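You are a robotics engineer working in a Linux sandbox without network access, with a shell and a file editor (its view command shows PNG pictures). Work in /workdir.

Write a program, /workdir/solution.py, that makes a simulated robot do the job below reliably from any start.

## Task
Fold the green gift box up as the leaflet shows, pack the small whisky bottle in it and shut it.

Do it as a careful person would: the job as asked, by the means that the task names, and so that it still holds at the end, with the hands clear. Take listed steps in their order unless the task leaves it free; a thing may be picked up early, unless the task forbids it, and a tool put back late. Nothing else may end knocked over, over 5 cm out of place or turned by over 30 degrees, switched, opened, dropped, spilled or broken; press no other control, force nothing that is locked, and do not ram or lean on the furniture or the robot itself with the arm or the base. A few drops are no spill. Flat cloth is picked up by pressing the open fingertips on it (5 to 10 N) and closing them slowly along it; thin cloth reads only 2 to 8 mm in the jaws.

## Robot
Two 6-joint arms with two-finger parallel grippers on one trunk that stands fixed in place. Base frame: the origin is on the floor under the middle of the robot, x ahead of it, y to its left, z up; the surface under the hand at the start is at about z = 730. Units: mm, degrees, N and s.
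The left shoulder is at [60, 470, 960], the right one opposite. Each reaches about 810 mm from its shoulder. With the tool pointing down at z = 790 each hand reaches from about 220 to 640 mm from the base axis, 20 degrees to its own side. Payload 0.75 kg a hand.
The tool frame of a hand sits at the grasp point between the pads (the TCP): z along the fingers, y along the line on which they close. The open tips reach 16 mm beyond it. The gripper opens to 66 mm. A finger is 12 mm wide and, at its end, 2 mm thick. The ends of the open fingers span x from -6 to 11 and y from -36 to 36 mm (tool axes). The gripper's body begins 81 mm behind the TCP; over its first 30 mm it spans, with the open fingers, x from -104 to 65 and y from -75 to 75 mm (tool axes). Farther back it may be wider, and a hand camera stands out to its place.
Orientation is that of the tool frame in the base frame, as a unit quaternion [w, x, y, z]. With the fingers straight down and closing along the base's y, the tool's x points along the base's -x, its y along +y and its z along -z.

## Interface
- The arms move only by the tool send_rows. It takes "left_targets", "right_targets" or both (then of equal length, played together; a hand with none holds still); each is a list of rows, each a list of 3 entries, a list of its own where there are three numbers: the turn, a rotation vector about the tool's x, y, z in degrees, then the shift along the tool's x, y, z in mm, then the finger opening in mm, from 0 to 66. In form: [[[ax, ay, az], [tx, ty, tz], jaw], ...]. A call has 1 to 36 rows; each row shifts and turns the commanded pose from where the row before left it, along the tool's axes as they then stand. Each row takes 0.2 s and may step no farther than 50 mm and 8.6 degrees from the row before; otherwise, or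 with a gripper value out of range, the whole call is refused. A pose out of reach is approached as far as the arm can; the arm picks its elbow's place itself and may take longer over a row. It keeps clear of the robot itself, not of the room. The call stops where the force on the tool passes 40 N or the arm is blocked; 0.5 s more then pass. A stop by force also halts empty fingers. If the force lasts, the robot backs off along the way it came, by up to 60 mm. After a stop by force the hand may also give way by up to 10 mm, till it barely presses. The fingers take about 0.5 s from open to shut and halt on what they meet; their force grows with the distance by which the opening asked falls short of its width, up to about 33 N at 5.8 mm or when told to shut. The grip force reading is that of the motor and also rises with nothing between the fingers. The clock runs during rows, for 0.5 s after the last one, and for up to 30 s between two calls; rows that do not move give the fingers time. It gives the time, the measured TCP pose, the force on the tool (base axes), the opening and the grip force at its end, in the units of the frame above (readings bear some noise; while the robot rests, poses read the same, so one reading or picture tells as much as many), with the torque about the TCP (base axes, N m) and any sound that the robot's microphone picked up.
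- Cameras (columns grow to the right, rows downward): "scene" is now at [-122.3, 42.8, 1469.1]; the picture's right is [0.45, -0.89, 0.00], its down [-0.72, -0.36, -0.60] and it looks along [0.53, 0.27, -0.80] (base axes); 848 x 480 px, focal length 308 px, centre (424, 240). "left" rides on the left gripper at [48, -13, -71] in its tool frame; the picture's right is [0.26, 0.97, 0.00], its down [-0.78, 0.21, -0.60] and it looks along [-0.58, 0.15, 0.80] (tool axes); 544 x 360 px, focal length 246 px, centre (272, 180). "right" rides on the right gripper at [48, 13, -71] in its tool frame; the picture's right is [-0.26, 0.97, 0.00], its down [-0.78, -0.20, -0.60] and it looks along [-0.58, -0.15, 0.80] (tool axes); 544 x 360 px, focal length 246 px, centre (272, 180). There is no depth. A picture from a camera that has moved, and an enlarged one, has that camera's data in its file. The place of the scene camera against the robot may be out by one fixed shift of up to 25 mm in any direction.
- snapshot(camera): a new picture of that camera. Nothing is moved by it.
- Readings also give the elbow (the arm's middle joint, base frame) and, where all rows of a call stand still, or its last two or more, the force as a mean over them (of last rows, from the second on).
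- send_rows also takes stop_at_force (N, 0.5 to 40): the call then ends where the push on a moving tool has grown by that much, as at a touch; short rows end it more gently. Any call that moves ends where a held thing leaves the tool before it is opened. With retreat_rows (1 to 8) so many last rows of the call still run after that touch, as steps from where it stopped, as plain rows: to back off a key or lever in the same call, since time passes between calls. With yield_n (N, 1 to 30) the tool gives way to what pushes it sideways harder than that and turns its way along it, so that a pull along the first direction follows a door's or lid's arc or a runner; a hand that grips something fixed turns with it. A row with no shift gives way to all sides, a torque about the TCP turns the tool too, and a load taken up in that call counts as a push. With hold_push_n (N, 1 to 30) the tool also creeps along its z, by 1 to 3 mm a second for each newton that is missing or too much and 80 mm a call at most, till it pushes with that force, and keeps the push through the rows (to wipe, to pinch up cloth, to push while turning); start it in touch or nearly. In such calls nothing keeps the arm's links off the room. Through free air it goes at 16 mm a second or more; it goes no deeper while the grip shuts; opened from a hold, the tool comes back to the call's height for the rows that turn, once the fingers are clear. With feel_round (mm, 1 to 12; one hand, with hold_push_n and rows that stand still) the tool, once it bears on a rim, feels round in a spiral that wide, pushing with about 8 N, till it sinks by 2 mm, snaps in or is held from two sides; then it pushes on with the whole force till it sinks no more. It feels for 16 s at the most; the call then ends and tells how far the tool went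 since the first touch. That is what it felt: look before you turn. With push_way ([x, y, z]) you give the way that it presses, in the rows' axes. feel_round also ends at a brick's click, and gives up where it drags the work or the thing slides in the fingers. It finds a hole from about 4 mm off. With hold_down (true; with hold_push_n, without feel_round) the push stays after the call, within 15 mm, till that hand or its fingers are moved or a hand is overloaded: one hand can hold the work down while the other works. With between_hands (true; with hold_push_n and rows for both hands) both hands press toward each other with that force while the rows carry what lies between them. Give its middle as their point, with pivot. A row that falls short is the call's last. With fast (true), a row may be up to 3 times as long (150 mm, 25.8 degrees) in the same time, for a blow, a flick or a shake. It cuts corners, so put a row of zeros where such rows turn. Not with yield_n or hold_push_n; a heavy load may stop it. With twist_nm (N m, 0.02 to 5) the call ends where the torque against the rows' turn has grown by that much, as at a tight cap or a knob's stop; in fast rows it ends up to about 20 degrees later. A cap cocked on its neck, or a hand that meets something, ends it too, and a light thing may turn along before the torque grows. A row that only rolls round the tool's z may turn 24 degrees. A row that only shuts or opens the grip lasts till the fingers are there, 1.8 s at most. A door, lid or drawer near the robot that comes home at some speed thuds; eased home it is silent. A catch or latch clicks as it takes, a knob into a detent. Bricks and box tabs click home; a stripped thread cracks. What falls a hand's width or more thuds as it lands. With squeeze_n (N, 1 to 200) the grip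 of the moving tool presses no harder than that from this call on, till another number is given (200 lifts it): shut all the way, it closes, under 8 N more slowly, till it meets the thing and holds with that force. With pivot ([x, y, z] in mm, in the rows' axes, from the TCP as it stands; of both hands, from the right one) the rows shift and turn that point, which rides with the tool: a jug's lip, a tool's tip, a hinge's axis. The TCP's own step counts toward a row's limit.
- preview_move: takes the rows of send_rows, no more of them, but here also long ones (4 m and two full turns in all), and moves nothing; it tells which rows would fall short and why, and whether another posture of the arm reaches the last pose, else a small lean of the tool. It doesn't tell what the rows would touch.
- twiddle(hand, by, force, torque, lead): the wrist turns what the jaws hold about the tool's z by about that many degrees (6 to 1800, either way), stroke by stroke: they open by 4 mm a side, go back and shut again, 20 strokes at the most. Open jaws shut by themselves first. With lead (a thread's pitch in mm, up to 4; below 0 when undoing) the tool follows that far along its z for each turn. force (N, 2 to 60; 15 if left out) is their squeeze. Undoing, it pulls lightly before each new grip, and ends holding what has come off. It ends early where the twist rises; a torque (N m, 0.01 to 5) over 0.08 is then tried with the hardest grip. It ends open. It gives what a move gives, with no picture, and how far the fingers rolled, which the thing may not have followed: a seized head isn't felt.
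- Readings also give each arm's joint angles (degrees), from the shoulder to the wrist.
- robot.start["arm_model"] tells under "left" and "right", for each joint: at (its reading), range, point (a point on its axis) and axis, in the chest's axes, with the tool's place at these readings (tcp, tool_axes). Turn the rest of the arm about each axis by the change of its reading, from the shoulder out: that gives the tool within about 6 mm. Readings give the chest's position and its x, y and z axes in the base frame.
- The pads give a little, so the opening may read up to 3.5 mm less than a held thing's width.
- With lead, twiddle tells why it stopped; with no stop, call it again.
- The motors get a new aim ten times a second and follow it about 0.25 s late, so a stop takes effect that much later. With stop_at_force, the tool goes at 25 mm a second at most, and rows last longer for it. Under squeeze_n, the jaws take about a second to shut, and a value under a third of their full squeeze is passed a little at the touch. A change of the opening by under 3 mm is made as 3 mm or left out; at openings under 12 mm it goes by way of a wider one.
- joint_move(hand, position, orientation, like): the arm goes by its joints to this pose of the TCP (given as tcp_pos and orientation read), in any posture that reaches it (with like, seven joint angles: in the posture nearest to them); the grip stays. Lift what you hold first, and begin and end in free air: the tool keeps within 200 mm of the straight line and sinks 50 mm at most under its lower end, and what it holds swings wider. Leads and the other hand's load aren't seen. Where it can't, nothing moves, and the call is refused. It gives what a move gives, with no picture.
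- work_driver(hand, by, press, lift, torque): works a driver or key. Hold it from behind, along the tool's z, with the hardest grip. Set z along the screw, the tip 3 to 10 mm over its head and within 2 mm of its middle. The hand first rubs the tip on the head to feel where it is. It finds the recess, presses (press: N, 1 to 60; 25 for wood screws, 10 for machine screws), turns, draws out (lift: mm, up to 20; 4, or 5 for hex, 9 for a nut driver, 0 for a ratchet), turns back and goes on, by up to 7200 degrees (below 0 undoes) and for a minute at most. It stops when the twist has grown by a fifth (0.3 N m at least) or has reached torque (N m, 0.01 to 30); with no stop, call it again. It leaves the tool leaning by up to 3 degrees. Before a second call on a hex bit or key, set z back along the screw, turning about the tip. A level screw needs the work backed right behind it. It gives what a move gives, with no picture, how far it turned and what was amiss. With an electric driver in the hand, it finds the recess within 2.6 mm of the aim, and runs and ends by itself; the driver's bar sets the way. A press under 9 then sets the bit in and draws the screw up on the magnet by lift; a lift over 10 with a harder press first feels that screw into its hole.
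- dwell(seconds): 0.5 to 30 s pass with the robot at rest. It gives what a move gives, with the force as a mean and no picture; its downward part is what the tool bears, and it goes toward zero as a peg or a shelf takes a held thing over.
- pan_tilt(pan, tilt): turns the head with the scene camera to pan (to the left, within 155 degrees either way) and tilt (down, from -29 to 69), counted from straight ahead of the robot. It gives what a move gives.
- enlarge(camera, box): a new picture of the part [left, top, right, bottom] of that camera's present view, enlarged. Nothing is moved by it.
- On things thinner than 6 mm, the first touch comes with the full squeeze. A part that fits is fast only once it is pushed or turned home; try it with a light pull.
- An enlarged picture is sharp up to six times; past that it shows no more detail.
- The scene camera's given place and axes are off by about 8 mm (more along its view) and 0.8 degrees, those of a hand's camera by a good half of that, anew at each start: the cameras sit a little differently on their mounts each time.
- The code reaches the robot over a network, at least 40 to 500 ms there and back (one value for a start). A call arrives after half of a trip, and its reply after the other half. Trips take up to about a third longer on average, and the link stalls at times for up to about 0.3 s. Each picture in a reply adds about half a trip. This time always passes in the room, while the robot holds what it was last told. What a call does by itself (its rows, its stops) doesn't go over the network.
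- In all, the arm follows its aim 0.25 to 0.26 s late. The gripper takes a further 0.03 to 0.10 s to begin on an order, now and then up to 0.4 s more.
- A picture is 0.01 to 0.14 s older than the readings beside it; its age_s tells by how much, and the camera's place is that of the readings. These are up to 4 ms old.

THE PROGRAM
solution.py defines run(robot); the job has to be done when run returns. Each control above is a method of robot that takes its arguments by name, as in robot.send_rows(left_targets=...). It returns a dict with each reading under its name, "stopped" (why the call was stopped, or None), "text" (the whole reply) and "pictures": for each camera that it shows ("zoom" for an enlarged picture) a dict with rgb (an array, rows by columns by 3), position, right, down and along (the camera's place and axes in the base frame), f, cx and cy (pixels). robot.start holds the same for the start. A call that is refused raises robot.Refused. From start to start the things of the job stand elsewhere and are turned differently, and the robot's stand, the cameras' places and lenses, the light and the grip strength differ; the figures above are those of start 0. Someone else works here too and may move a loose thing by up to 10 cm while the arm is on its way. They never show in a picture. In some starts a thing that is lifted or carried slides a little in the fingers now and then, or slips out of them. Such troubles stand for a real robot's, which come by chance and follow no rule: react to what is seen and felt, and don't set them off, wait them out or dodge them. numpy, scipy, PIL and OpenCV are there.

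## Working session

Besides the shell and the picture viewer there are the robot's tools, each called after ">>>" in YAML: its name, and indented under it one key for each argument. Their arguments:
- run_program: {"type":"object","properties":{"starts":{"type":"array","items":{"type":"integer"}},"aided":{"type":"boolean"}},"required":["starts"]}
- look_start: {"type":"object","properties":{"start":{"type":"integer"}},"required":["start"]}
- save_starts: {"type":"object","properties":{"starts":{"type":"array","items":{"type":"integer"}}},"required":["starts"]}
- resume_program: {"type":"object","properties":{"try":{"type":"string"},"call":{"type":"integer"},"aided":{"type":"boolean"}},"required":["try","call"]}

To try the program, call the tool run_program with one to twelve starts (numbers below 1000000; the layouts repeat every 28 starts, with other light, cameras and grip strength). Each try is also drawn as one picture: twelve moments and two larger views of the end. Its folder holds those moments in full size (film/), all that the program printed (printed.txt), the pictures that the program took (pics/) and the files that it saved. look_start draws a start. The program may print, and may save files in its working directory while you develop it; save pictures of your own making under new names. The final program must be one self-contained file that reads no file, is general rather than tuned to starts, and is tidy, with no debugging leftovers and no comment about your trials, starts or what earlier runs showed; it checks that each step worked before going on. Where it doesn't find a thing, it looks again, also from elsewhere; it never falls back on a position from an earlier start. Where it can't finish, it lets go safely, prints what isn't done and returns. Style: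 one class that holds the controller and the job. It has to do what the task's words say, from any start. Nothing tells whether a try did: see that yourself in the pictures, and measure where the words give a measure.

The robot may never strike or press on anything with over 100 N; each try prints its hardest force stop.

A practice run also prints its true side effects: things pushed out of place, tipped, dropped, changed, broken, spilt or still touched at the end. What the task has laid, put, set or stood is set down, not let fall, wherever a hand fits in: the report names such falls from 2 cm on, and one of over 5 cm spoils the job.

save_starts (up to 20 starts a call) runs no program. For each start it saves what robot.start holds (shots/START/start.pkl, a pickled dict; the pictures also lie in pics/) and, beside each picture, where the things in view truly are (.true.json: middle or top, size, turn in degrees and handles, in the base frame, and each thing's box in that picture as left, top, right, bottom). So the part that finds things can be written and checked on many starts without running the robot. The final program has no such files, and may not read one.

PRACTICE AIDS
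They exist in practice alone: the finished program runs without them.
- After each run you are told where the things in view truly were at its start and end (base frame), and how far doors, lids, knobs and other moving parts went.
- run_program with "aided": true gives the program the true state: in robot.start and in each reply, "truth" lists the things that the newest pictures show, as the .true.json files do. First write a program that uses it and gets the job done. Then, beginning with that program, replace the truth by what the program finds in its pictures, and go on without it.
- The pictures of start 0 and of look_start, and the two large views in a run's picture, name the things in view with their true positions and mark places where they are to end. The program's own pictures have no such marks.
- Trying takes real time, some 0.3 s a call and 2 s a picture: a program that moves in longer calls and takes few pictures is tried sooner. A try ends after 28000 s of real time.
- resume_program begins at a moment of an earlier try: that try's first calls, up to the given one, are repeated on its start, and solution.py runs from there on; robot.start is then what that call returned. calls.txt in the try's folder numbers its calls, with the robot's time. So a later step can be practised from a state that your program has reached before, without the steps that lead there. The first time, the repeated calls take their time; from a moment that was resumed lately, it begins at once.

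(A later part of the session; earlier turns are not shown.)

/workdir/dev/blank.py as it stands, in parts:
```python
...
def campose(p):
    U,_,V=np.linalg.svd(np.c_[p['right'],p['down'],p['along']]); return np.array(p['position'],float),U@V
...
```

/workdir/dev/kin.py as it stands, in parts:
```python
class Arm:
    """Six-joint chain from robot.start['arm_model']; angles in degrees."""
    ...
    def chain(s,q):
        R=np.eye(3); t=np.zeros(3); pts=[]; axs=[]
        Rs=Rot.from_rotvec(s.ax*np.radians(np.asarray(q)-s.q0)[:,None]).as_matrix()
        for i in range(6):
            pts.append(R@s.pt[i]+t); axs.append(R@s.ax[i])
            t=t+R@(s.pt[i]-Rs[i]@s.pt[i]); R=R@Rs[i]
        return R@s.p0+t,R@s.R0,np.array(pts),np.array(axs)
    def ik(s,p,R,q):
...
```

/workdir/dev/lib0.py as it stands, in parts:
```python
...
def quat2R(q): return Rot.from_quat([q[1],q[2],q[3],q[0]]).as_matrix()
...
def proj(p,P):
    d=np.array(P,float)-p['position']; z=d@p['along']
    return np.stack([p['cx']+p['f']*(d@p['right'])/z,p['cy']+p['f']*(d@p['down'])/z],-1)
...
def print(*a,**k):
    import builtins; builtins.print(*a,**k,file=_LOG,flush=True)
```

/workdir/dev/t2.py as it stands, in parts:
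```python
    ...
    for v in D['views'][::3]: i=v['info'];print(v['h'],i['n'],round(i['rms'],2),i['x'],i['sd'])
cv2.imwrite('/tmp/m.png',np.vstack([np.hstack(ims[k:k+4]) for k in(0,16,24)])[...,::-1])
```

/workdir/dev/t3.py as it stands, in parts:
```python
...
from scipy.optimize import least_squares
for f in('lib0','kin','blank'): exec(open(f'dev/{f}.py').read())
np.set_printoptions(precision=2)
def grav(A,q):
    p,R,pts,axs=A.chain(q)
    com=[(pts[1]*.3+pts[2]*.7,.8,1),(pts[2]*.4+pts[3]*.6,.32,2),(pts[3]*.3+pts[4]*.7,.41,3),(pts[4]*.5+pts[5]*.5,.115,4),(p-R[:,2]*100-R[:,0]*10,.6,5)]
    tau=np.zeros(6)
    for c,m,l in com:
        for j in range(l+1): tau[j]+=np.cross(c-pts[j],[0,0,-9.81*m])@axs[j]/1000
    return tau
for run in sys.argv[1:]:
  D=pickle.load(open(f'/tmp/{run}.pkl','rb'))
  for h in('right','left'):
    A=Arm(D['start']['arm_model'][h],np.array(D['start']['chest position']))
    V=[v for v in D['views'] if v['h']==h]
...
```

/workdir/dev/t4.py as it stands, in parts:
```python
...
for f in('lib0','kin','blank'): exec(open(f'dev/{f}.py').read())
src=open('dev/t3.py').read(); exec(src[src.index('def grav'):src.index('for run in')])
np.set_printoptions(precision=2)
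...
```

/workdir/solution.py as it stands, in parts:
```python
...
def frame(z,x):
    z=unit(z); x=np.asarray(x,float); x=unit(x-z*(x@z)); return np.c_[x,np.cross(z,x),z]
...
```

```bash
cd /workdir; cat runs/007*/log.txt | grep -v "^left\|^chest" | tr -s ' ' | cut -c1-120
```

```text
s [380. -50. 800.] [-2.9 -0.3 1.9] [-0.27, 0.49, -0.45, 0.35, -0.09, -0.58] [-4.7, -3.0, 2.1]
[0, 0, -3] [380. -50. 797.] [-2.9 0.6 2. ] [-0.27, 0.36, -0.23, 0.22, -0.39, -0.53] [-4.5, -3.9, 2.1]
[0, 0, -3] [380. -50. 794.] [-2.7 0.7 2.3] [-0.27, 0.33, -0.12, 0.29, -0.39, -0.58] [-5.2, -4.4, 2.2]
[0, 0, -3] [380. -50. 791.] [-2.2 1.2 2.4] [-0.27, 0.31, -0.01, 0.37, -0.38, -0.83] [-3.4, -4.1, 1.5]
[0, 0, -3] [380. -50. 788.] [-2. 1.5 2.4] [-0.27, 0.28, -0.0, 0.26, -0.37, -0.69] [-4.6, -5.1, 2.2]
[0, 0, -3] [380. -50. 785.] [-1.7 1.7 2.4] [-0.27, 0.26, -0.0, 0.26, -0.25, -0.66] [-4.1, -3.6, 2.3]
[0, 0, -3] [380. -50. 782.] [-1.8 1.7 2.9] [-0.27, 0.35, -0.01, 0.15, -0.34, -0.53] [-3.1, -2.9, 2.1]
[0, 0, -3] [380. -50. 779.] [-1.4 2.1 4.4] [-0.27, 0.53, -0.02, 0.16, -0.31, -0.6] [-1.9, -1.9, 3.0]
[0, 0, -3] [380. -50. 776.] [-1.7 2.1 4.5] [-0.27, 0.52, -0.04, 0.26, -0.39, -0.58] [-3.1, -2.7, 2.4]
[0, 0, 3] [380. -50. 779.] [-1.8 1.9 1.3] [-0.27, 0.13, -0.02, -0.04, -0.11, -0.11] [-2.3, -2.0, 0.0]
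[0, 0, 3] [380. -50. 782.] [-2.6 0.8 -2.3] [-0.27, -0.25, -0.01, -0.04, -0.14, 0.16] [-1.2, -2.2, -0.5]
[0, 0, 3] [380. -50. 785.] [-3.2 -0.1 -5.9] [-0.27, -0.64, 0.01, 0.06, -0.16, 0.03] [-1.5, -2.0, -1.8]
[0, 0, 3] [380. -50. 788.] [-4.3 -0.7 -9.3] [-0.27, -1.02, -0.0, -0.03, -0.17, 0.1] [0.3, 0.1, -4.2]
[0, 0, 3] [380. -50. 791.] [ -4.1 -0.9 -10. ] [-0.27, -1.09, -0.01, -0.02, -0.08, 0.06] [0.5, 0.4, -4.5]
[0, 0, 3] [380. -50. 794.] [-4.3 -1. -9.9] [-0.27, -1.07, -0.02, 0.0, -0.18, 0.01] [-0.1, -0.1, -4.5]
[0, 0, 3] [380. -50. 797.] [-4.1 -1.1 -9.5] [-0.27, -1.04, -0.04, 0.02, -0.19, -0.03] [0.5, 0.3, -4.9]
[0, 0, 3] [380. -50. 800.] [-4.5 -1. -9.5] [-0.27, -1.01, -0.06, 0.05, -0.19, 0.01] [0.0, -0.4, -4.2]
[0, 0, -3] [380. -50. 797.] [-4.1 -0.7 -6.3] [-0.27, -0.65, -0.02, 0.21, -0.29, -0.53] [0.1, 0.0, -1.3]
[0, 0, -3] [380. -50. 794.] [-3. 0.3 -2.9] [-0.27, -0.27, -0.02, 0.29, -0.29, -0.67] [-1.0, -0.3, 0.6]
[0, 0, -3] [380. -50. 791.] [-2.4 1. 0.5] [-0.27, 0.11, -0.01, 0.27, -0.38, -0.63] [-2.4, -1.7, 0.8]
[0, 0, -3] [380. -50. 788.] [-1.7 1.7 3. ] [-0.27, 0.38, -0.0, 0.26, -0.37, -0.7] [-3.0, -2.5, 2.3]
[0, 0, -3] [380. -50. 785.] [-1.3 2. 4. ] [-0.27, 0.46, -0.0, 0.26, -0.25, -0.76] [-2.9, -4.1, 3.2]
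[0, 0, -3] [380. -50. 782.] [-1.3 2.2 4. ] [-0.27, 0.44, -0.01, 0.16, -0.24, -0.53] [-2.4, -1.4, 2.3]
[0, 0, -3] [380. -50. 779.] [-1.6 1.8 3.8] [-0.27, 0.43, -0.02, 0.25, -0.31, -0.6] [-1.8, -2.4, 1.5]
[0, 0, -3] [380. -50. 776.] [-2.1 1.6 2.7] [-0.27, 0.32, -0.04, 0.25, -0.39, -0.57] [-4.2, -3.9, 2.8]
[3, 0, 0] [383. -50. 776.] [-3.5 1.8 2.4] [-0.34, 0.41, -0.24, -0.03, -0.13, -0.45] [-5.0, -3.7, 3.0]
[3, 0, 0] [386. -50. 776.] [-2.9 1.6 2.3] [-0.3, 0.41, -0.26, -0.02, -0.16, -0.32] [-4.8, -4.0, 2.6]
[3, 0, 0] [389. -50. 776.] [-2.7 1.8 2.1] [-0.27, 0.3, -0.18, -0.01, -0.09, -0.19] [-5.2, -4.7, 2.1]
[3, 0, 0] [392. -50. 776.] [-2.5 2.1 1.7] [-0.33, 0.21, -0.0, 0.0, -0.22, -0.06] [-5.2, -4.2, 2.2]
[3, 0, 0] [395. -50. 776.] [-2.5 1.3 1.7] [-0.18, 0.31, -0.14, -0.08, -0.25, 0.07] [-6.1, -3.2, 1.8]
[3, 0, 0] [398. -50. 776.] [-3. 2.5 2.3] [-0.34, 0.32, -0.08, 0.04, -0.27, 0.0] [-5.0, -5.4, 2.2]
[3, 0, 0] [401. -50. 776.] [-2.7 2. 2.1] [-0.29, 0.33, -0.12, -0.13, -0.19, 0.13] [-5.8, -4.5, 1.9]
[3, 0, 0] [404. -50. 776.] [-2.9 1.7 2.6] [-0.24, 0.35, -0.18, -0.01, -0.21, 0.07] [-5.3, -4.5, 3.1]
[-3, 0, 0] [401. -50. 776.] [0.6 1.7 2.7] [0.01, 0.03, 0.47, 0.26, -0.49, -0.06] [0.0, -0.8, 0.9]
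[-3, 0, 0] [398. -50. 776.] [3.2 2. 2.1] [0.16, -0.28, 0.92, 0.43, -0.47, -0.19] [2.5, 3.2, -0.7]
[-3, 0, 0] [395. -50. 776.] [ 1.4 0.5 -2. ] [0.12, -0.59, 0.66, 0.22, -0.35, -0.32] [5.2, 4.1, -1.8]
[-3, 0, 0] [392. -50. 776.] [ 1.8 -0.2 -4.4] [0.17, -0.9, 0.7, 0.3, -0.42, -0.46] [5.3, 3.3, -2.7]
[-3, 0, 0] [389. -50. 776.] [ 1.6 -1.1 -6.7] [0.23, -1.1, 0.73, 0.29, -0.4, -0.59] [6.6, 4.8, -4.2]
[-3, 0, 0] [386. -50. 776.] [ 1.5 0.1 -6.7] [0.1, -1.2, 0.95, 0.38, -0.37, -0.72] [5.3, 5.6, -4.1]
[-3, 0, 0] [383. -50. 776.] [ 1.4 -0.9 -6.8] [0.26, -1.09, 0.77, 0.27, -0.33, -0.66] [6.1, 5.3, -4.4]
[-3, 0, 0] [380. -50. 776.] [ 0.8 -0.8 -6.7] [0.13, -1.08, 0.67, 0.26, -0.39, -0.68] [4.8, 5.0, -4.2]
[0, 3, 0] [380. -47. 776.] [-0.9 -1.9 -6.6] [0.2, -0.8, 0.07, -0.13, -0.19, -0.01] [2.5, 1.5, -2.6]
[0, 3, 0] [380. -44. 776.] [-2.5 -3.9 -6.7] [0.16, -0.5, -0.45, -0.12, -0.08, 0.27] [-1.2, -2.7, -1.0]
[0, 3, 0] [380. -41. 776.] [-1.3 -2.8 -3.4] [0.12, -0.2, -0.28, 0.07, -0.16, 0.06] [-2.8, -2.9, -1.2]
[0, 3, 0] [380. -38. 776.] [ 0.7 -1.9 -0.2] [0.18, 0.11, -0.21, -0.03, -0.14, 0.13] [-4.4, -4.2, 0.7]
[0, 3, 0] [380. -35. 776.] [ 1. -1.8 2.3] [0.24, 0.41, -0.34, -0.03, -0.12, 0.11] [-4.9, -5.8, 0.6]
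[0, 3, 0] [380. -32. 776.] [ 1.4 -1.2 2.7] [0.19, 0.32, -0.08, 0.16, -0.19, -0.01] [-4.7, -5.4, 2.3]
[0, 3, 0] [380. -29. 776.] [ 0.8 -1. 2.9] [0.15, 0.43, -0.13, 0.16, -0.15, -0.13] [-5.1, -5.7, 2.4]
[0, 3, 0] [380. -26. 776.] [ 1.3 -1.6 2.2] [0.3, 0.35, -0.19, 0.06, -0.11, 0.04] [-3.6, -5.9, 2.6]
[0, -3, 0] [380. -29. 776.] [1.2 1.9 2.6] [-0.05, 0.03, 0.47, 0.35, -0.35, -0.63] [-0.6, -0.2, 1.5]
[0, -3, 0] [380. -32. 776.] [0.3 4.4 1.8] [-0.3, -0.28, 0.82, 0.36, -0.29, -0.8] [3.2, 3.8, -0.1]
[0, -3, 0] [380. -35. 776.] [-2. 4.1 -1.6] [-0.46, -0.59, 0.76, 0.36, -0.32, -0.78] [3.3, 4.2, -0.8]
[0, -3, 0] [380. -38. 776.] [-2. 3.4 -4. ] [-0.41, -0.89, 0.9, 0.36, -0.35, -0.76] [4.1, 4.8, -2.2]
[0, -3, 0] [380. -41. 776.] [-2.2 3.3 -6.2] [-0.38, -1.19, 0.92, 0.37, -0.36, -0.84] [5.1, 5.0, -2.6]
[0, -3, 0] [380. -44. 776.] [-3.3 2.3 -7.4] [-0.34, -1.09, 0.64, 0.27, -0.28, -0.62] [5.5, 5.3, -3.7]
[0, -3, 0] [380. -47. 776.] [-2.3 2.9 -7.2] [-0.4, -1.29, 0.95, 0.37, -0.39, -0.8] [5.8, 6.3, -3.6]
[0, -3, 0] [380. -50. 776.] [-3.2 2.7 -7.4] [-0.37, -1.18, 0.76, 0.26, -0.29, -0.68] [5.3, 6.7, -3.7]
dn [380. -50. 771.] [-1.9 4. -1.3] [-0.37, -0.53, 0.72, 0.24, -0.34, -0.77] [3.2, 3.4, -0.7]
dn [380. -50. 766.] [0.5 5. 4.6] [-0.37, 0.13, 0.67, 0.14, -0.17, -0.49] [0.2, 0.5, 1.8]
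dn [380. -50. 761.] [0.2 4.4 5.8] [-0.27, 0.29, 0.59, 0.34, -0.4, -0.7] [-0.5, 0.0, 2.5]
dn [380. -50. 756.] [0. 4.1 5.2] [-0.27, 0.37, 0.51, 0.35, -0.41, -0.62] [-1.3, -0.1, 2.2]
dn [380. -50. 751.] [-0.3 3.8 4.8] [-0.27, 0.35, 0.4, 0.38, -0.32, -0.76] [-1.2, -1.2, 2.3]
dn [380. -50. 746.] [-0.9 3.4 5. ] [-0.27, 0.44, 0.28, 0.41, -0.41, -0.8] [-2.2, -1.2, 2.6]
dn [380. -50. 741.] [-0.4 4. 8.4] [-0.27, 0.94, 0.13, 0.26, -0.39, -0.65] [-4.2, -4.5, 7.6]
dn [380. -50. 736.] [ 0.9 5.6 13.2] [-0.17, 1.44, 0.08, 0.11, -0.55, -0.71] [-6.4, -8.0, 13.2]
dn [380. -50. 731.] [ 2.4 7.4 18.3] [-0.17, 1.84, 0.31, -0.13, -0.81, -0.67] [-5.9, -7.5, 19.7]
dn [380. -50. 726.] [ 4.8 9.8 23.3] [-0.17, 2.16, 0.73, 0.04, -1.06, -1.13] [-8.1, -9.1, 21.7]
dn [380. -50. 721.] [ 5.9 11.2 28.3] [-0.07, 2.68, 0.73, 0.01, -1.29, -1.2] [-8.3, -11.2, 26.5]
dn [380. -50. 716.] [ 7.1 13.3 33.4] [-0.07, 3.2, 0.82, -0.22, -1.51, -1.17] [-9.0, -12.7, 30.5]
up [380. -50. 720.] [ 7.1 13.4 29.4] [-0.07, 2.62, 0.99, -0.84, -1.25, -0.47] [-7.1, -9.6, 27.5]
up [380. -50. 724.] [ 7.1 13.3 25.4] [-0.07, 2.04, 1.15, -0.96, -0.89, -0.48] [-2.2, -3.7, 20.0]
up [380. -50. 728.] [ 7. 13.1 21.5] [-0.27, 1.57, 1.31, -0.67, -0.52, -0.89] [-0.1, 1.0, 13.0]
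up [380. -50. 732.] [ 6.8 12.8 17.5] [-0.27, 1.0, 1.45, -0.78, -0.14, -0.9] [2.1, 3.7, 8.8]
up [380. -50. 736.] [ 6.4 11.5 13.5] [-0.27, 0.64, 1.58, -0.49, -0.15, -0.61] [4.3, 5.9, 5.3]
up [380. -50. 740.] [ 5.8 10.4 9.3] [-0.27, 0.18, 1.61, -0.49, -0.06, -0.43] [4.9, 5.9, 3.2]
up [380. -50. 744.] [4.1 7.5 5.5] [-0.17, -0.08, 1.32, -0.08, -0.16, -0.45] [4.2, 4.5, 0.5]
up [380. -50. 748.] [2.5 5.5 1.7] [-0.17, -0.44, 1.13, 0.12, -0.15, -0.27] [4.5, 5.5, -2.1]
STOP right stopped in row 3 (right hand): the force on the tool changed by as much as was asked; the commanded pose now 
touch [382.9 -43.7 749.7] [0. 0. 0.] [-0.01, -0.04, -0.12, -0.28, 0.12, 0.25] [0.8, 1.4, 1.0]
time: 87.5
right_tcp_pos: [382.9, -43.7, 749.7]
right_orientation: [-0.19, 0.682, -0.681, -0.186]
right_force: [0.8, 1.4, 1.0]
right_torque: [0.1, -0.04, -0.02]
right_grip_width: 65.9
right_gripper_force: 0.0
right_joint angles: [45.2, 43.3, 0.0, 93.0, 47.5, 29.0, -84.2]
right_elbow: [236.0, -292.9, 1138.2]
right joints allow a turn about the tool's z of: [260.0, -90.0]
head pan, tilt: [7.5, 59.3]
stopped in row 3 (right hand): the force on the tool changed by as much as was asked; the commanded pose now lies on the
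zero [382.9 -43.7 749.7] [0. 0. 0.] [-0.01, -0.04, -0.12, -0.28, 0.12, 0.25] [0.0, 1.2, 1.1]
zero [382.9 -43.7 749.7] [0. 0. 0.] [-0.01, -0.04, -0.12, -0.28, 0.12, 0.25] [-0.4, 0.3, 1.8]
```

```bash
cd /workdir; grep "^stopped" runs/007*/log.txt; cat > dev/t5.py <<'E'
import sys
for f in('lib0','kin','blank'): exec(open(f'dev/{f}.py').read().split('_LOG')[0])
src=open('dev/t3.py').read(); exec(src[src.index('def grav'):src.index('for run in')])
np.set_printoptions(precision=2)
for run in sys.argv[1:]:
  D=pickle.load(open(f'/tmp/{run}.pkl','rb'))
  for h in('right','left'):
    A=Arm(D['start']['arm_model'][h],np.array(D['start']['chest position']))
    V=[v for v in D['views'] if v['h']==h]; L=[];T=[];G=[]
    for v in V:
        r=v['read'];q=np.array(r[h+'_joint angles'])[A.J]; q,_=A.ik(np.array(r[h+'_tcp_pos']),quat2R(r[h+'_orientation']),q); qc,_=A.ik(*v['cmd'],q)
        p,R,pts,axs=A.chain(q)
        T.append(np.cross(axs,p-pts)@np.array(r[h+'_force'])/1000+axs@np.array(r[h+'_torque'])); L.append(qc-q);G.append(grav(A,q))
    L,T,G=map(np.array,(L,T,G)); print(run,h)
    for j in range(6):
        X=np.c_[-T[:,j],np.ones(len(T))]; c=np.linalg.lstsq(X,L[:,j],rcond=None)[0]
        print(j,'deg/Nm,bias',c,'kp',round(57.3/c[0]),'res',np.std(X@c-L[:,j]).round(2),'tau',T[:,j].min().round(2),T[:,j].max().round(2))
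E
python3 dev/t5.py 006_start15
```

```text
stopped in row 3 (right hand): the force on the tool changed by as much as was asked; the commanded pose now lies on the row's line, as far along as the tool got
006_start15 right
0 deg/Nm,bias [ 0.34 -0.  ] kp 171 res 0.21 tau -0.88 1.01
1 deg/Nm,bias [ 0.25 -0.16] kp 225 res 0.61 tau -1.39 1.73
2 deg/Nm,bias [0.08 0.32] kp 737 res 0.39 tau -2.37 3.41
3 deg/Nm,bias [-0.29 -0.1 ] kp -198 res 0.33 tau -0.16 0.24
4 deg/Nm,bias [ 0.15 -0.14] kp 386 res 0.27 tau -1.64 2.78
5 deg/Nm,bias [ 4.74 -0.1 ] kp 12 res 0.37 tau -0.09 0.14
006_start15 left
0 deg/Nm,bias [0.   0.07] kp 29179 res 0.19 tau -1.3 0.6
1 deg/Nm,bias [ 0.01 -0.55] kp 5951 res 0.73 tau -0.77 1.78
2 deg/Nm,bias [0.2  0.21] kp 285 res 0.37 tau -2.56 2.91
3 deg/Nm,bias [-0.24  0.73] kp -242 res 0.4 tau -0.18 0.26
4 deg/Nm,bias [-0.03 -0.27] kp -1640 res 0.28 tau -2.07 2.53
5 deg/Nm,bias [ 3.97 -0.37] kp 14 res 0.49 tau -0.13 0.14
```

```bash
cd /workdir; cat > dev/t6.py <<'E'
import json
for f in('lib0','kin','blank'): exec(open(f'dev/{f}.py').read().split('_LOG')[0])
ims=[]
for f,z in(('runs/003_start1/pics/012_scene',730),('runs/006_start15/pics/004_scene',730)):
    p=json.load(open(f+'.json')); im=cv2.imread(f+'.png'); S=.8
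    Y,X=np.meshgrid(np.arange(750,-750,-1/S),np.arange(850,50,-1/S))
    uv=proj(p,np.stack([X,Y,0*X+z],-1)); o=cv2.remap(im,(uv[...,0]-.5).astype('f4'),(uv[...,1]-.5).astype('f4'),cv2.INTER_CUBIC)
    o=np.clip(255*(o/255.)**.7,0,255).astype('u1')
    for x in range(100,850,100): cv2.line(o,(0,int((850-x)*S)),(2000,int((850-x)*S)),(255,255,0),1); cv2.putText(o,str(x),(0,int((850-x)*S)),0,.5,(0,255,255))
    for y in range(-700,750,100): cv2.line(o,(int((750-y)*S),0),(int((750-y)*S),2000),(255,255,0),1); cv2.putText(o,str(y),(int((750-y)*S),12),0,.45,(0,255,255))
    ims.append(o); print(p['position'])
cv2.imwrite('/tmp/m.png',np.vstack(ims))
E
ls runs/006_start15/pics/*scene.png; python3 dev/t6.py
```

```text
runs/006_start15/pics/000_scene.png
runs/006_start15/pics/005_scene.png
[-117.6, -24.1, 1466.8]Traceback (most recent call last):
  File "/workdir/dev/t6.py", line 5, in <module>
    p=json.load(open(f+'.json')); im=cv2.imread(f+'.png'); S=.8
                ~~~~^^^^^^^^^^^
FileNotFoundError: [Errno 2] No such file or directory: 'runs/006_start15/pics/004_scene.json'
```

View /tmp/m.png

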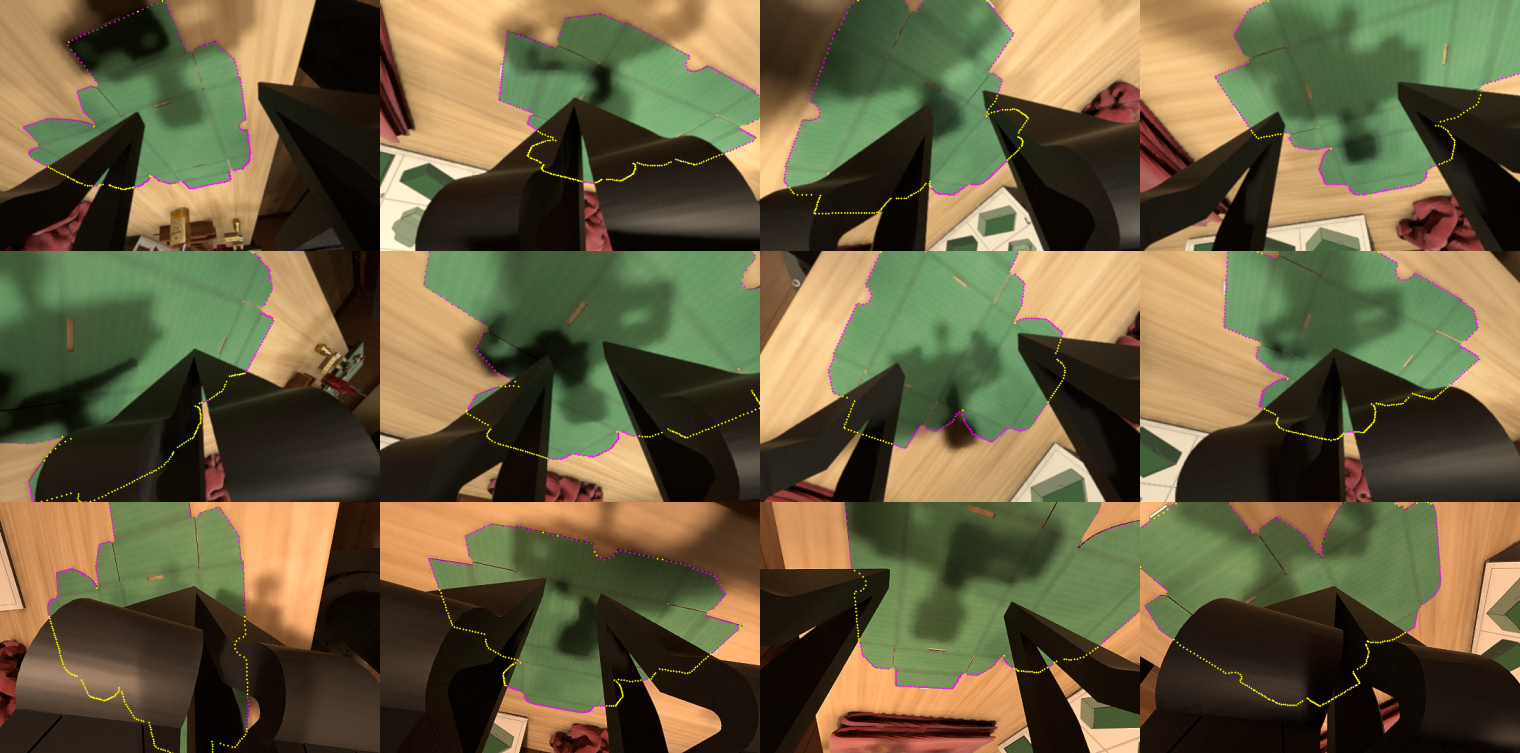

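```bash
cd /workdir; sed -i 's/004_scene/005_scene/' dev/t6.py; rm /tmp/m.png; python3 dev/t6.py
```

```text
[-117.6, -24.1, 1466.8]
[-116.2, 0.1, 1464.8]
```

View /tmp/m.png

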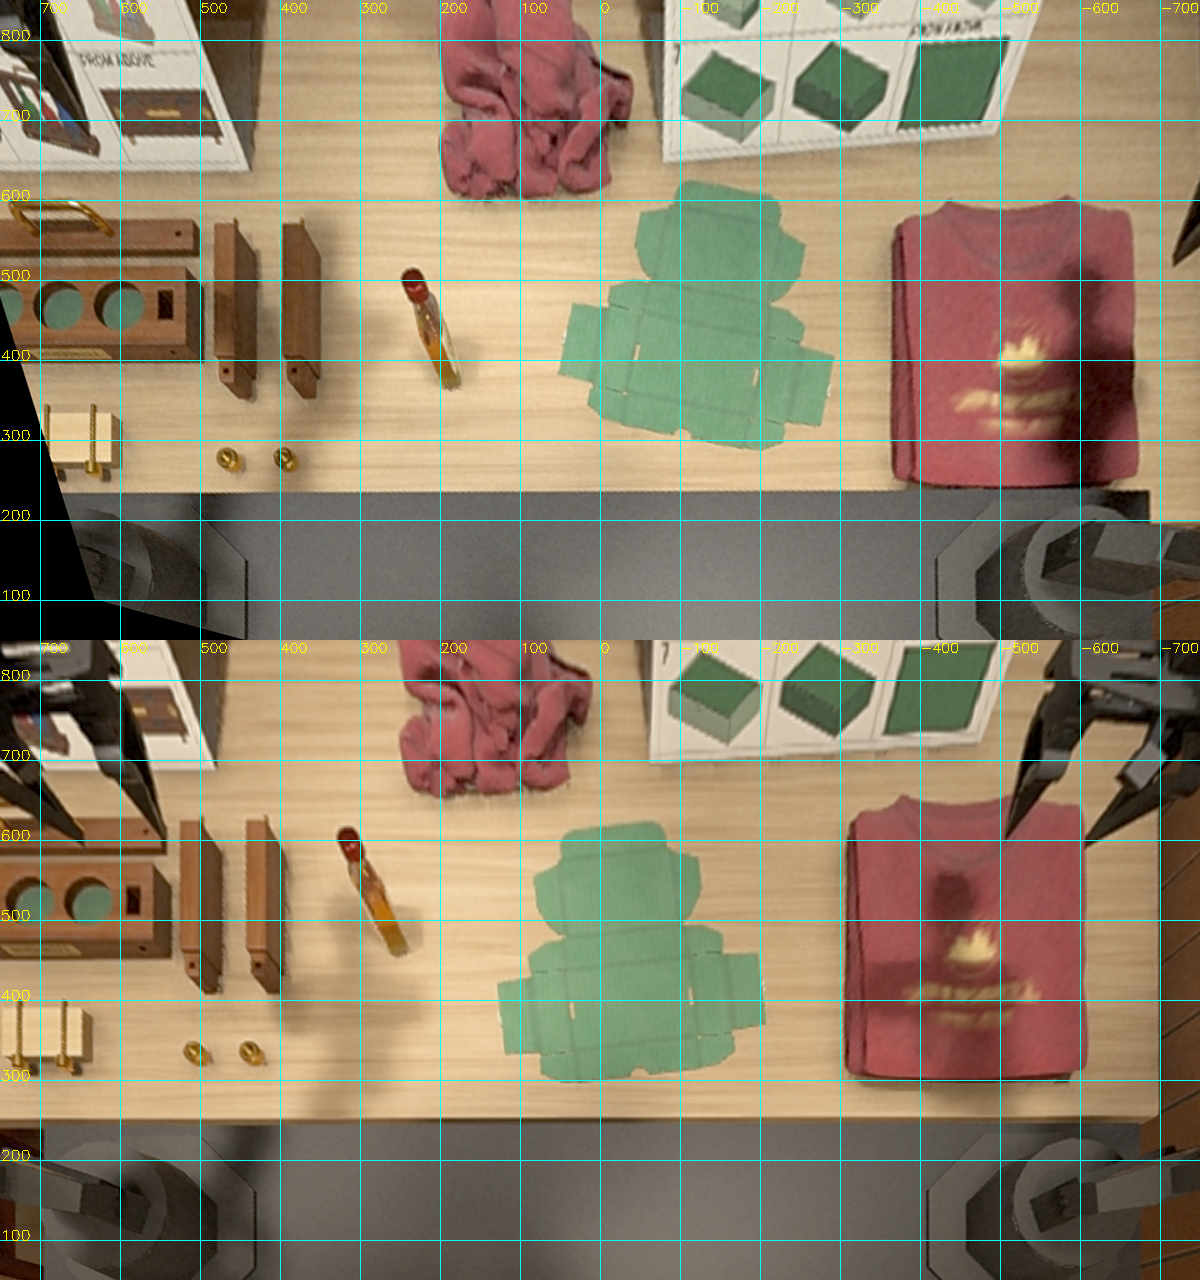

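```bash
mkdir -p /workdir/src; cd /workdir
cat > src/00_head.py <<'E'
"""Folds the green roll-end gift box, lays the whisky bottle in it and shuts the lid.

Lengths are in mm, angles in degrees. The box frame has its origin in the middle of the box's floor at table height,
X along the long side, Y toward the lid and Z up. A hand's pose is that of the point between its fingertips.
"""
from types import SimpleNamespace

import cv2
import numpy as np
from scipy.optimize import least_squares
from scipy.spatial.transform import Rotation

HANDS = ("left", "right")
SIDE = {"left": -1, "right": 1}                          # sign of a hand's own side along the box's X
UP = np.array([0., 0., 1.])
TABLE = 730.
CARD = 1.6
TIP = 16.                                                # the fingertips reach this far beyond the TCP
JOINTS = [0, 1, 3, 4, 5, 6]                              # entries of a joint reading that move
FRICTION = np.array([.22, .70, .45, .15, .10, .35])      # degrees that a joint trails its command
SAG = np.array([0., -.4, .3, 0., -.2, 0.])               # degrees by which a command must lead against gravity
GIVE = np.array([.8, .216, .25, 3., 1.5, 5.])            # degrees that a joint yields per N m

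# Right half of the flat blank's outline, from the front wall's notch round to the tuck flap.
OUTLINE = np.array([
    (0, -81.4), (7.8, -84.6), (11, -92.4), (78.4, -92.4), (78.4, -91), (100.5, -89.5), (124.5, -75), (124.5, -56),
    (121, -52.5), (122.8, -51), (122.8, -48.5), (167, -45.5), (167, 45.5), (122.8, 48.5), (122.8, 51), (121, 52.5),
    (124.5, 56), (124.5, 75), (100.5, 89.5), (78.4, 91), (78.4, 93), (72.6, 93), (72.6, 95), (81, 98), (90.5, 108),
    (105.3, 135.5), (105.3, 175.5), (72.6, 187), (72.6, 192.3), (67.8, 192.3), (67.8, 206), (65.5, 216), (57, 225.5),
    (46, 228.7), (0, 228.7)])


class Failed(Exception):
    """A step could not be done."""


def unit(v):
    v = np.asarray(v, float)
    return v / np.maximum(np.linalg.norm(v, axis=-1, keepdims=True), 1e-9)


def turn(vector):
    """Rotation matrix of a rotation vector in degrees."""
    return cv2.Rodrigues(np.radians(np.asarray(vector, float)))[0]


def turn_of(matrix):
    """Rotation vector in degrees of a rotation matrix."""
    return np.degrees(Rotation.from_matrix(matrix).as_rotvec())


def nearest_rotation(matrix):
    u, _, vt = np.linalg.svd(matrix)
    return u @ vt


def cross(a, b):
    return a[..., [1, 2, 0]] * b[..., [2, 0, 1]] - a[..., [2, 0, 1]] * b[..., [1, 2, 0]]


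def lean(tilt, heading, roll=0.):
    """Tool axes with the fingers `tilt` off straight down toward `heading`; at roll 0 the hand camera is underneath."""
    return turn([0, 0, heading]) @ turn([0, 180 - tilt, 0]) @ turn([0, 0, roll])


def wrap(angle, period=360.):
    return (angle + period / 2) % period - period / 2


E
cat > src/10_motion.py <<'E'
class GiftBoxJob:
    """Controller for the two arms and the steps of the job."""

    def __init__(self, robot):
        self.robot = robot
        self.now = dict(robot.start)
        self.arm = {hand: self.new_arm(hand, robot.start["arm_model"][hand]) for hand in HANDS}
        for hand, arm in self.arm.items():
            arm.sent = self.reading(hand)
            arm.q = self.joints(hand)
            arm.goal = self.pose(hand)
        self.box = None

    # ---------------------------------------------------------------- kinematics

    def new_arm(self, hand, model):
        chest = np.array(self.now["chest position"], float)
        axes = nearest_rotation(np.array(model["tool_axes"]).T)
        return SimpleNamespace(
            zero=np.array(model["at"])[JOINTS], limits=np.array(model["range"])[JOINTS],
            points=np.array(model["point"])[JOINTS] + chest, axes=unit(np.array(model["axis"])[JOINTS]),
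            tip=np.array(model["tcp"]) + chest + TIP * axes[:, 2], tool=axes,
            offset=np.zeros(6), mount=np.zeros(6), bias=SAG.copy(), band=FRICTION.copy(), way=np.zeros(6),
            jaw=float(self.now[hand + "_grip_width"]), push=np.zeros(3))

    def chain(self, hand, q):
        """Fingertip, tool axes, and the joints' points and axes at the joint angles q."""
        arm = self.arm[hand]
        rot, shift, points, axes = np.eye(3), np.zeros(3), np.empty((6, 3)), np.empty((6, 3))
        for j in range(6):
            points[j], axes[j] = rot @ arm.points[j] + shift, rot @ arm.axes[j]
            rot = rot @ turn(arm.axes[j] * (q[j] - arm.zero[j]))
            shift = points[j] - rot @ arm.points[j]
        return rot @ arm.tip + shift, rot @ arm.tool, points, axes

    def solve(self, hand, position, axes, q):
        """Joint angles near q that reach a pose, and the miss in mm."""
        low, high = self.arm[hand].limits.T
        for _ in range(50):
            tip, tool, points, spins = self.chain(hand, q)
            miss = np.r_[position - tip, 200 * cv2.Rodrigues(axes @ tool.T)[0].ravel()]
            if np.abs(miss).max() < .03:
                break
            jacobian = np.c_[cross(spins, tip - points), 200 * spins].T
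            step = np.degrees(np.linalg.solve(jacobian.T @ jacobian + 16 * np.eye(6), jacobian.T @ miss))
            q = np.clip(q + step / max(1, np.abs(step).max() / 20), low, high)
        return q, np.abs(miss).max()

    def reading(self, hand):
        """Fingertip pose as the motors tell it."""
        w, x, y, z = self.now[hand + "_orientation"]
        axes = Rotation.from_quat([x, y, z, w]).as_matrix()
        return np.array(self.now[hand + "_tcp_pos"]) + TIP * axes[:, 2], axes

    def joints(self, hand):
        return self.solve(hand, *self.reading(hand), np.array(self.now[hand + "_joint angles"])[JOINTS])[0]

    def pose(self, hand):
        """Fingertip pose with the joints' offsets taken into account."""
        return self.chain(hand, self.joints(hand) + self.arm[hand].offset)[:2]

    # ---------------------------------------------------------------- motion

    def call(self, control, **arguments):
        reply = getattr(self.robot, control)(**arguments)
        self.now.update(reply)
        return reply

    def row(self, hand, position, axes, jaw, push):
        """Rows that bring a hand to a pose; the command leads each joint by its friction and by the push asked for."""
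        arm = self.arm[hand]
        q, miss = self.solve(hand, position, axes, arm.q + arm.offset)
        if miss > 5:
            raise Failed(f"the {hand} hand cannot reach {np.round(position)}")
        tip, _, points, spins = self.chain(hand, q)
        q = q - arm.offset
        moves = np.abs(q - arm.q) > .04
        arm.way = np.where(moves, np.sign(q - arm.q), arm.way)
        arm.q = np.where(moves, q, arm.q)
        lead = arm.bias + arm.way * arm.band + GIVE * (cross(spins, tip - points) @ push) / 1000
        aim, aim_axes = self.chain(hand, np.clip(q + lead, *(arm.limits + [.3, -.3]).T))[:2]
        sent, sent_axes = arm.sent
        shift = aim - TIP * aim_axes[:, 2] - (sent - TIP * sent_axes[:, 2])
        spin = turn_of(sent_axes.T @ aim_axes)
        count = int(max(np.linalg.norm(shift) // 49.5, np.linalg.norm(spin) // 8.5)) + 1
        arm.sent, arm.goal, arm.jaw, arm.push = (aim, aim_axes), (position, axes), jaw, push
        return [[(spin / count).tolist(), ((sent_axes @ turn(spin * k / count)).T @ shift / count).tolist(), float(jaw)]
                for k in range(count)]

    def play(self, paths, free=True):
        """Runs lists of (position, axes, jaw, push), one entry a row, for one hand or for both together."""
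        rows = {hand: [] for hand in paths}
        begin = {hand: self.joints(hand) for hand in paths}
        for hand in paths:
            if not self.arm[hand].push.any():
                self.arm[hand].q = begin[hand]
        for k in range(max(map(len, paths.values()))):
            for hand, path in paths.items():
                if k < len(path):
                    rows[hand] += self.row(hand, *path[k])
            for hand, own in rows.items():
                own += [[[0, 0, 0], [0, 0, 0], self.arm[hand].jaw]] * (max(map(len, rows.values())) - len(own))
        for k in range(0, max(map(len, rows.values())), 36):
            reply = self.call("send_rows", **{hand + "_targets": own[k:k + 36] for hand, own in rows.items()})
            if reply["stopped"]:
                for hand in paths:
                    arm = self.arm[hand]
                    arm.sent, arm.goal, arm.push = self.reading(hand), self.pose(hand), np.zeros(3)
                raise Failed(reply["stopped"])
        for hand in paths:
            arm = self.arm[hand]
            if free and not arm.push.any():
                q = self.joints(hand)
                short = np.clip(arm.q - q, -.8, .8) * (np.abs(arm.q - begin[hand]) > .1)
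                arm.bias += .6 * short
                arm.band = np.clip(arm.band + .15 * short * arm.way, .5 * FRICTION, 1.6 * FRICTION)

    def line(self, start, position=None, axes=None, jaw=None, push=None, speed=25., spin=6., ease=True):
        """Path from a path entry (or a hand's present goal) to a pose, at `speed` mm and `spin` degrees a row."""
        if isinstance(start, str):
            arm = self.arm[start]
            start = (*arm.goal, arm.jaw, arm.push)
        old, old_axes, old_jaw, old_push = start
        new = old if position is None else np.asarray(position, float)
        rotation = np.zeros(3) if axes is None else turn_of(old_axes.T @ axes)
        push = np.zeros(3) if push is None else np.asarray(push, float)
        rows = max(np.linalg.norm(new - old) / speed, np.linalg.norm(rotation) / spin,
                   np.linalg.norm(push - old_push) / 4, 1)
        parts = np.linspace(0, 1, int(np.ceil(rows)) + 1)[1:]
        if ease and np.linalg.norm(new - old) * parts[0] > 6:
            parts = np.r_[parts[:-1], 1 - .45 * parts[0], 1 - .15 * parts[0], 1]
        return [(old + f * (new - old), old_axes @ turn(f * rotation), old_jaw if jaw is None else jaw,
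                 old_push + f * (push - old_push)) for f in parts]

    def route(self, hand, *legs):
        """Path through several legs, each a dict of the arguments of line()."""
        path = []
        for k, leg in enumerate(legs):
            path += self.line(path[-1] if path else hand, **{"ease": k == len(legs) - 1, **leg})
        return path

    def go(self, hand, position=None, axes=None, jaw=None, free=True, **how):
        self.play({hand: self.line(hand, position, axes, jaw, **how)}, free)

    def miss(self, hand):
        return self.pose(hand)[0] - self.arm[hand].goal[0]

    def settle(self, *hands, within=1.):
        """Corrects free hands until they stand on their goals."""
        for _ in range(4):
            off = [hand for hand in hands if np.linalg.norm(self.miss(hand)) > within]
            if not off:
                return
            self.play({hand: self.line(hand) for hand in off})

    # ---------------------------------------------------------------- box frame

    def at(self, x, y, z):
        """Point of the box frame in the base frame."""
        return turn([0, 0, self.box[2]]) @ [x, y, z] + [self.box[0], self.box[1], TABLE]

    def local(self, point):
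        return (np.asarray(point) - self.at(0, 0, 0)) @ turn([0, 0, self.box[2]])

    def aimed(self, tilt, heading, roll=0.):
        """lean() with the heading counted from the box's X."""
        return lean(tilt, heading + self.box[2], roll)

E
cat > dev/devbase.py <<'E'


import pickle, builtins, time
np.set_printoptions(precision=1,suppress=True,linewidth=200)
_LOG=open('log.txt','w')
def print(*a,**k): builtins.print(*a,**k,file=_LOG,flush=True)
SHORT={'front wall':'F','back wall':'B','lid':'lid','tuck flap':'tuck','left lid wing':'wL','right lid wing':'wR','left front ear':'efL','right front ear':'efR','left back ear':'ebL','right back ear':'ebR','left outer wall':'oL','right outer wall':'oR','left wall top':'tL','right wall top':'tR','left inner wall':'iL','right inner wall':'iR'}
def _proj(p,P):
    d=np.array(P,float)-p['position']; z=d@p['along']
    return np.stack([p['cx']+p['f']*(d@p['right'])/z,p['cy']+p['f']*(d@p['down'])/z],-1)
class Dev(GiftBoxJob):
    scn=None
    def call(s,control,**a):
        r=super().call(control,**a); s.ncall=getattr(s,'ncall',0)+1
        if 'scene' in r.get('pictures',{}): s.scn=r['pictures']['scene']
        for l in r.get('text','').split('\n'):
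            if any(w in l for w in('sound','click','thud','short','heard','crack','slid','clear')): print('  !!',l[:200])
        return r
    def tr(s):
        o={}
        for t in s.now.get('truth',[]):
            if 'now' in t and 'gift' in t['name']: o[SHORT[t['name'][15:]]]=round(t['now'])
            elif t['name']=='green gift box': o['box']=(*t['centre'],t['yaw'],t['tilt'])
            elif 'whisky' in t['name']: o['bottle']=(*t['centre'],t['yaw'],t['tilt'])
        return o
    def peek(s,tag='',P=None,w=150):
        if s.scn is None: s.call('snapshot',camera='scene')
        c=_proj(s.scn,s.at(0,0,30) if P is None else P); h=w*480/848
        s.call('enlarge',camera='scene',box=[int(c[0]-w/2),int(c[1]-h/2),int(c[0]+w/2),int(c[1]+h/2)])
        o=s.tr(); print(f'#{s.ncall}',tag,' '.join(f'{k}={o[k]}' for k in sorted(o))); return o
    def show(s,h,tag=''):
        R=turn([0,0,s.box[2]])
        print(f'#{s.ncall}',tag,h[0],'at',s.local(s.pose(h)[0]),'miss',s.miss(h)@R,'F',np.array(s.now[h+'_force'])@R,'w',s.now[h+'_grip_width'])
    def truebox(s):
        b=s.tr()['box']; s.box=np.array([b[0],b[1],b[3]])
    def save(s,name):
        pickle.dump({k:v for k,v in s.__dict__.items() if k not in('robot',)},open(f'state_{name}.pkl','wb')); print('saved',name,'at call',s.ncall)
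    @classmethod
    def load(cls,robot,path):
        s=cls.__new__(cls); s.__dict__.update(pickle.load(open(path,'rb'))); s.robot=robot; s.now.update(robot.start); return s
E
cat > build.sh <<'E'
#!/bin/bash
# ./build.sh dev/exp.py  -> solution.py with dev helpers;  ./build.sh final -> clean program
cd /workdir
if [ "$1" = final ]; then cat src/*.py > solution.py; else cat $(ls src/*.py | grep -v 99_) dev/devbase.py "$@" > solution.py; fi
python3 -m py_compile solution.py
E
chmod +x build.sh
cat > dev/t7.py <<'E'
import sys
from scipy.optimize import least_squares
for f in('lib0','kin','blank'): exec(open(f'dev/{f}.py').read().split('_LOG')[0])
np.set_printoptions(precision=2)
for run in sys.argv[1:]:
    D=pickle.load(open(f'/tmp/{run}.pkl','rb')); V=D['views']
    As={h:Arm(D['start']['arm_model'][h],np.array(D['start']['chest position'])) for h in('left','right')}
    for v in V:
        h=v['h'];A=As[h]; v['p']=np.array(v['read'][h+'_tcp_pos']); v['Rt']=quat2R(v['read'][h+'_orientation'])
        v['q']=A.ik(v['p'],v['Rt'],np.array(v['read'][h+'_joint angles'])[A.J])[0]; c,R=campose(v['pic']); v['mc']=v['Rt'].T@(c-v['p']); v['mR']=v['Rt'].T@R
    def res(x):
        out=[]; y=np.radians(x[26]); Rb=np.array([[np.cos(y),-np.sin(y)],[np.sin(y),np.cos(y)]])
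        for v in V:
            o=x[:12] if v['h']=='left' else x[12:24]; p,Rt,_,_=As[v['h']].chain(v['q']+o[:6]); i=v['info']
            c=p+Rt@(v['mc']+o[6:9]); Rc=Rt@Rot.from_rotvec(np.radians(o[9:])).as_matrix()@v['mR']
            P=np.c_[(i['pts']+i['nrm']*x[28])[i['ok']]@Rb.T+x[24:26],np.full(i['n'],731+x[27])]
            out.append(((prj(c,Rc,v['pic'],P)-i['tg'])*i['n2'][i['ok']]).sum(1)*.3)
        return np.r_[np.concatenate(out),x[:24]/np.tile([1,1,1,2,2,2,4,4,4,.4,.4,.4],2)]
    r=least_squares(res,np.r_[np.zeros(24),382,-50,-83,0,0],loss='soft_l1',f_scale=.2)
    print(run,'\n',r.x[:12].round(2).tolist(),'\n',r.x[12:24].round(2).tolist(),'\n',r.x[24:],np.median(abs(r.fun))/.3)
E
python3 dev/t7.py 006_start15 006_start43
```

```text
006_start15 
 [-1.12, -0.19, 0.2, 1.31, 1.36, 0.2, -4.78, 3.64, 2.99, 0.21, -0.05, -0.01] 
 [0.27, 0.11, -0.1, 1.03, -1.63, 2.46, 5.98, 0.77, -1.3, 0.07, -0.19, 0.01] 
 [383.99 -45.91 -82.73   0.22   0.37] 0.2464527054697657
006_start43 
 [-1.09, -0.16, 0.07, 1.35, 1.46, 1.21, -5.56, 0.95, 1.63, -0.13, 0.27, -0.02] 
 [0.24, 0.19, -0.15, 1.1, -1.58, 2.51, 2.36, -3.72, 4.83, -0.2, 0.39, 0.02] 
 [383.83 -46.28 -82.75   0.52  -0.08] 0.32109772061103464
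```

```bash
cd /workdir; cat > dev/s15.py <<'E'
def setup15(robot):
    j=Dev(robot)
    j.arm['left'].offset=np.array([-1.12,-.19,.2,1.31,1.36,.2]); j.arm['right'].offset=np.array([.27,.11,-.1,1.03,-1.63,2.46])
    for h in HANDS: j.arm[h].goal=j.pose(h)
    j.box=np.array([384,-45.9,-82.73])
    j.call('pan_tilt',pan=-5,tilt=55)
    return j
E
cat > dev/e4.py <<'E'
def run(robot):
    j=setup15(robot); at=j.at; L,R='left','right'
    j.go(L,at(-30,0,120),j.aimed(35,0,0),jaw=40); j.show(L)
    j.go(L,at(-30,0,15)); j.show(L); j.settle(L); j.show(L)
    j.go(L,at(-30,0,5),push=[0,0,-8],speed=4); j.show(L,'hold')
    j.peek('held')
    # A: closed, y in tilt plane
    for name,tilt,jaw,y in(('A',18,0,-20),('B',25,66,-20)):
        ax=j.aimed(tilt,180,90); off=ax[:,1]*np.sign(ax[2,1])*(jaw/2+2)   # lowest edge -> tip centre
        P=lambda x,z: at(x,y,z)+off
        j.go(R,P(180,80),ax,jaw=jaw); j.go(R,P(180,10)); j.show(R); j.settle(R); j.show(R,name)
        j.go(R,P(178,0),push=[0,0,-2],speed=3); j.show(R,'down'); print('low edge',j.local(j.pose(R)[0]-off))
        for x in(172,168,165,162):
            j.go(R,P(x,0),push=[0,0,-2],speed=2); j.show(R,f'x{x}')
        j.peek('pushed',at(150,0,0))
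        for x,z in((161,4),(160,8),(158,14),(155,22)):
            j.go(R,P(x,z),speed=2,free=False); j.show(R,f'{x},{z}'); o=j.peek('',at(150,0,0))
        j.call('snapshot',camera='right')
        j.go(R,P(185,22),speed=4); j.peek('released',at(150,0,0))
E
./build.sh dev/s15.py dev/e4.py
```

```text
(no output)
```

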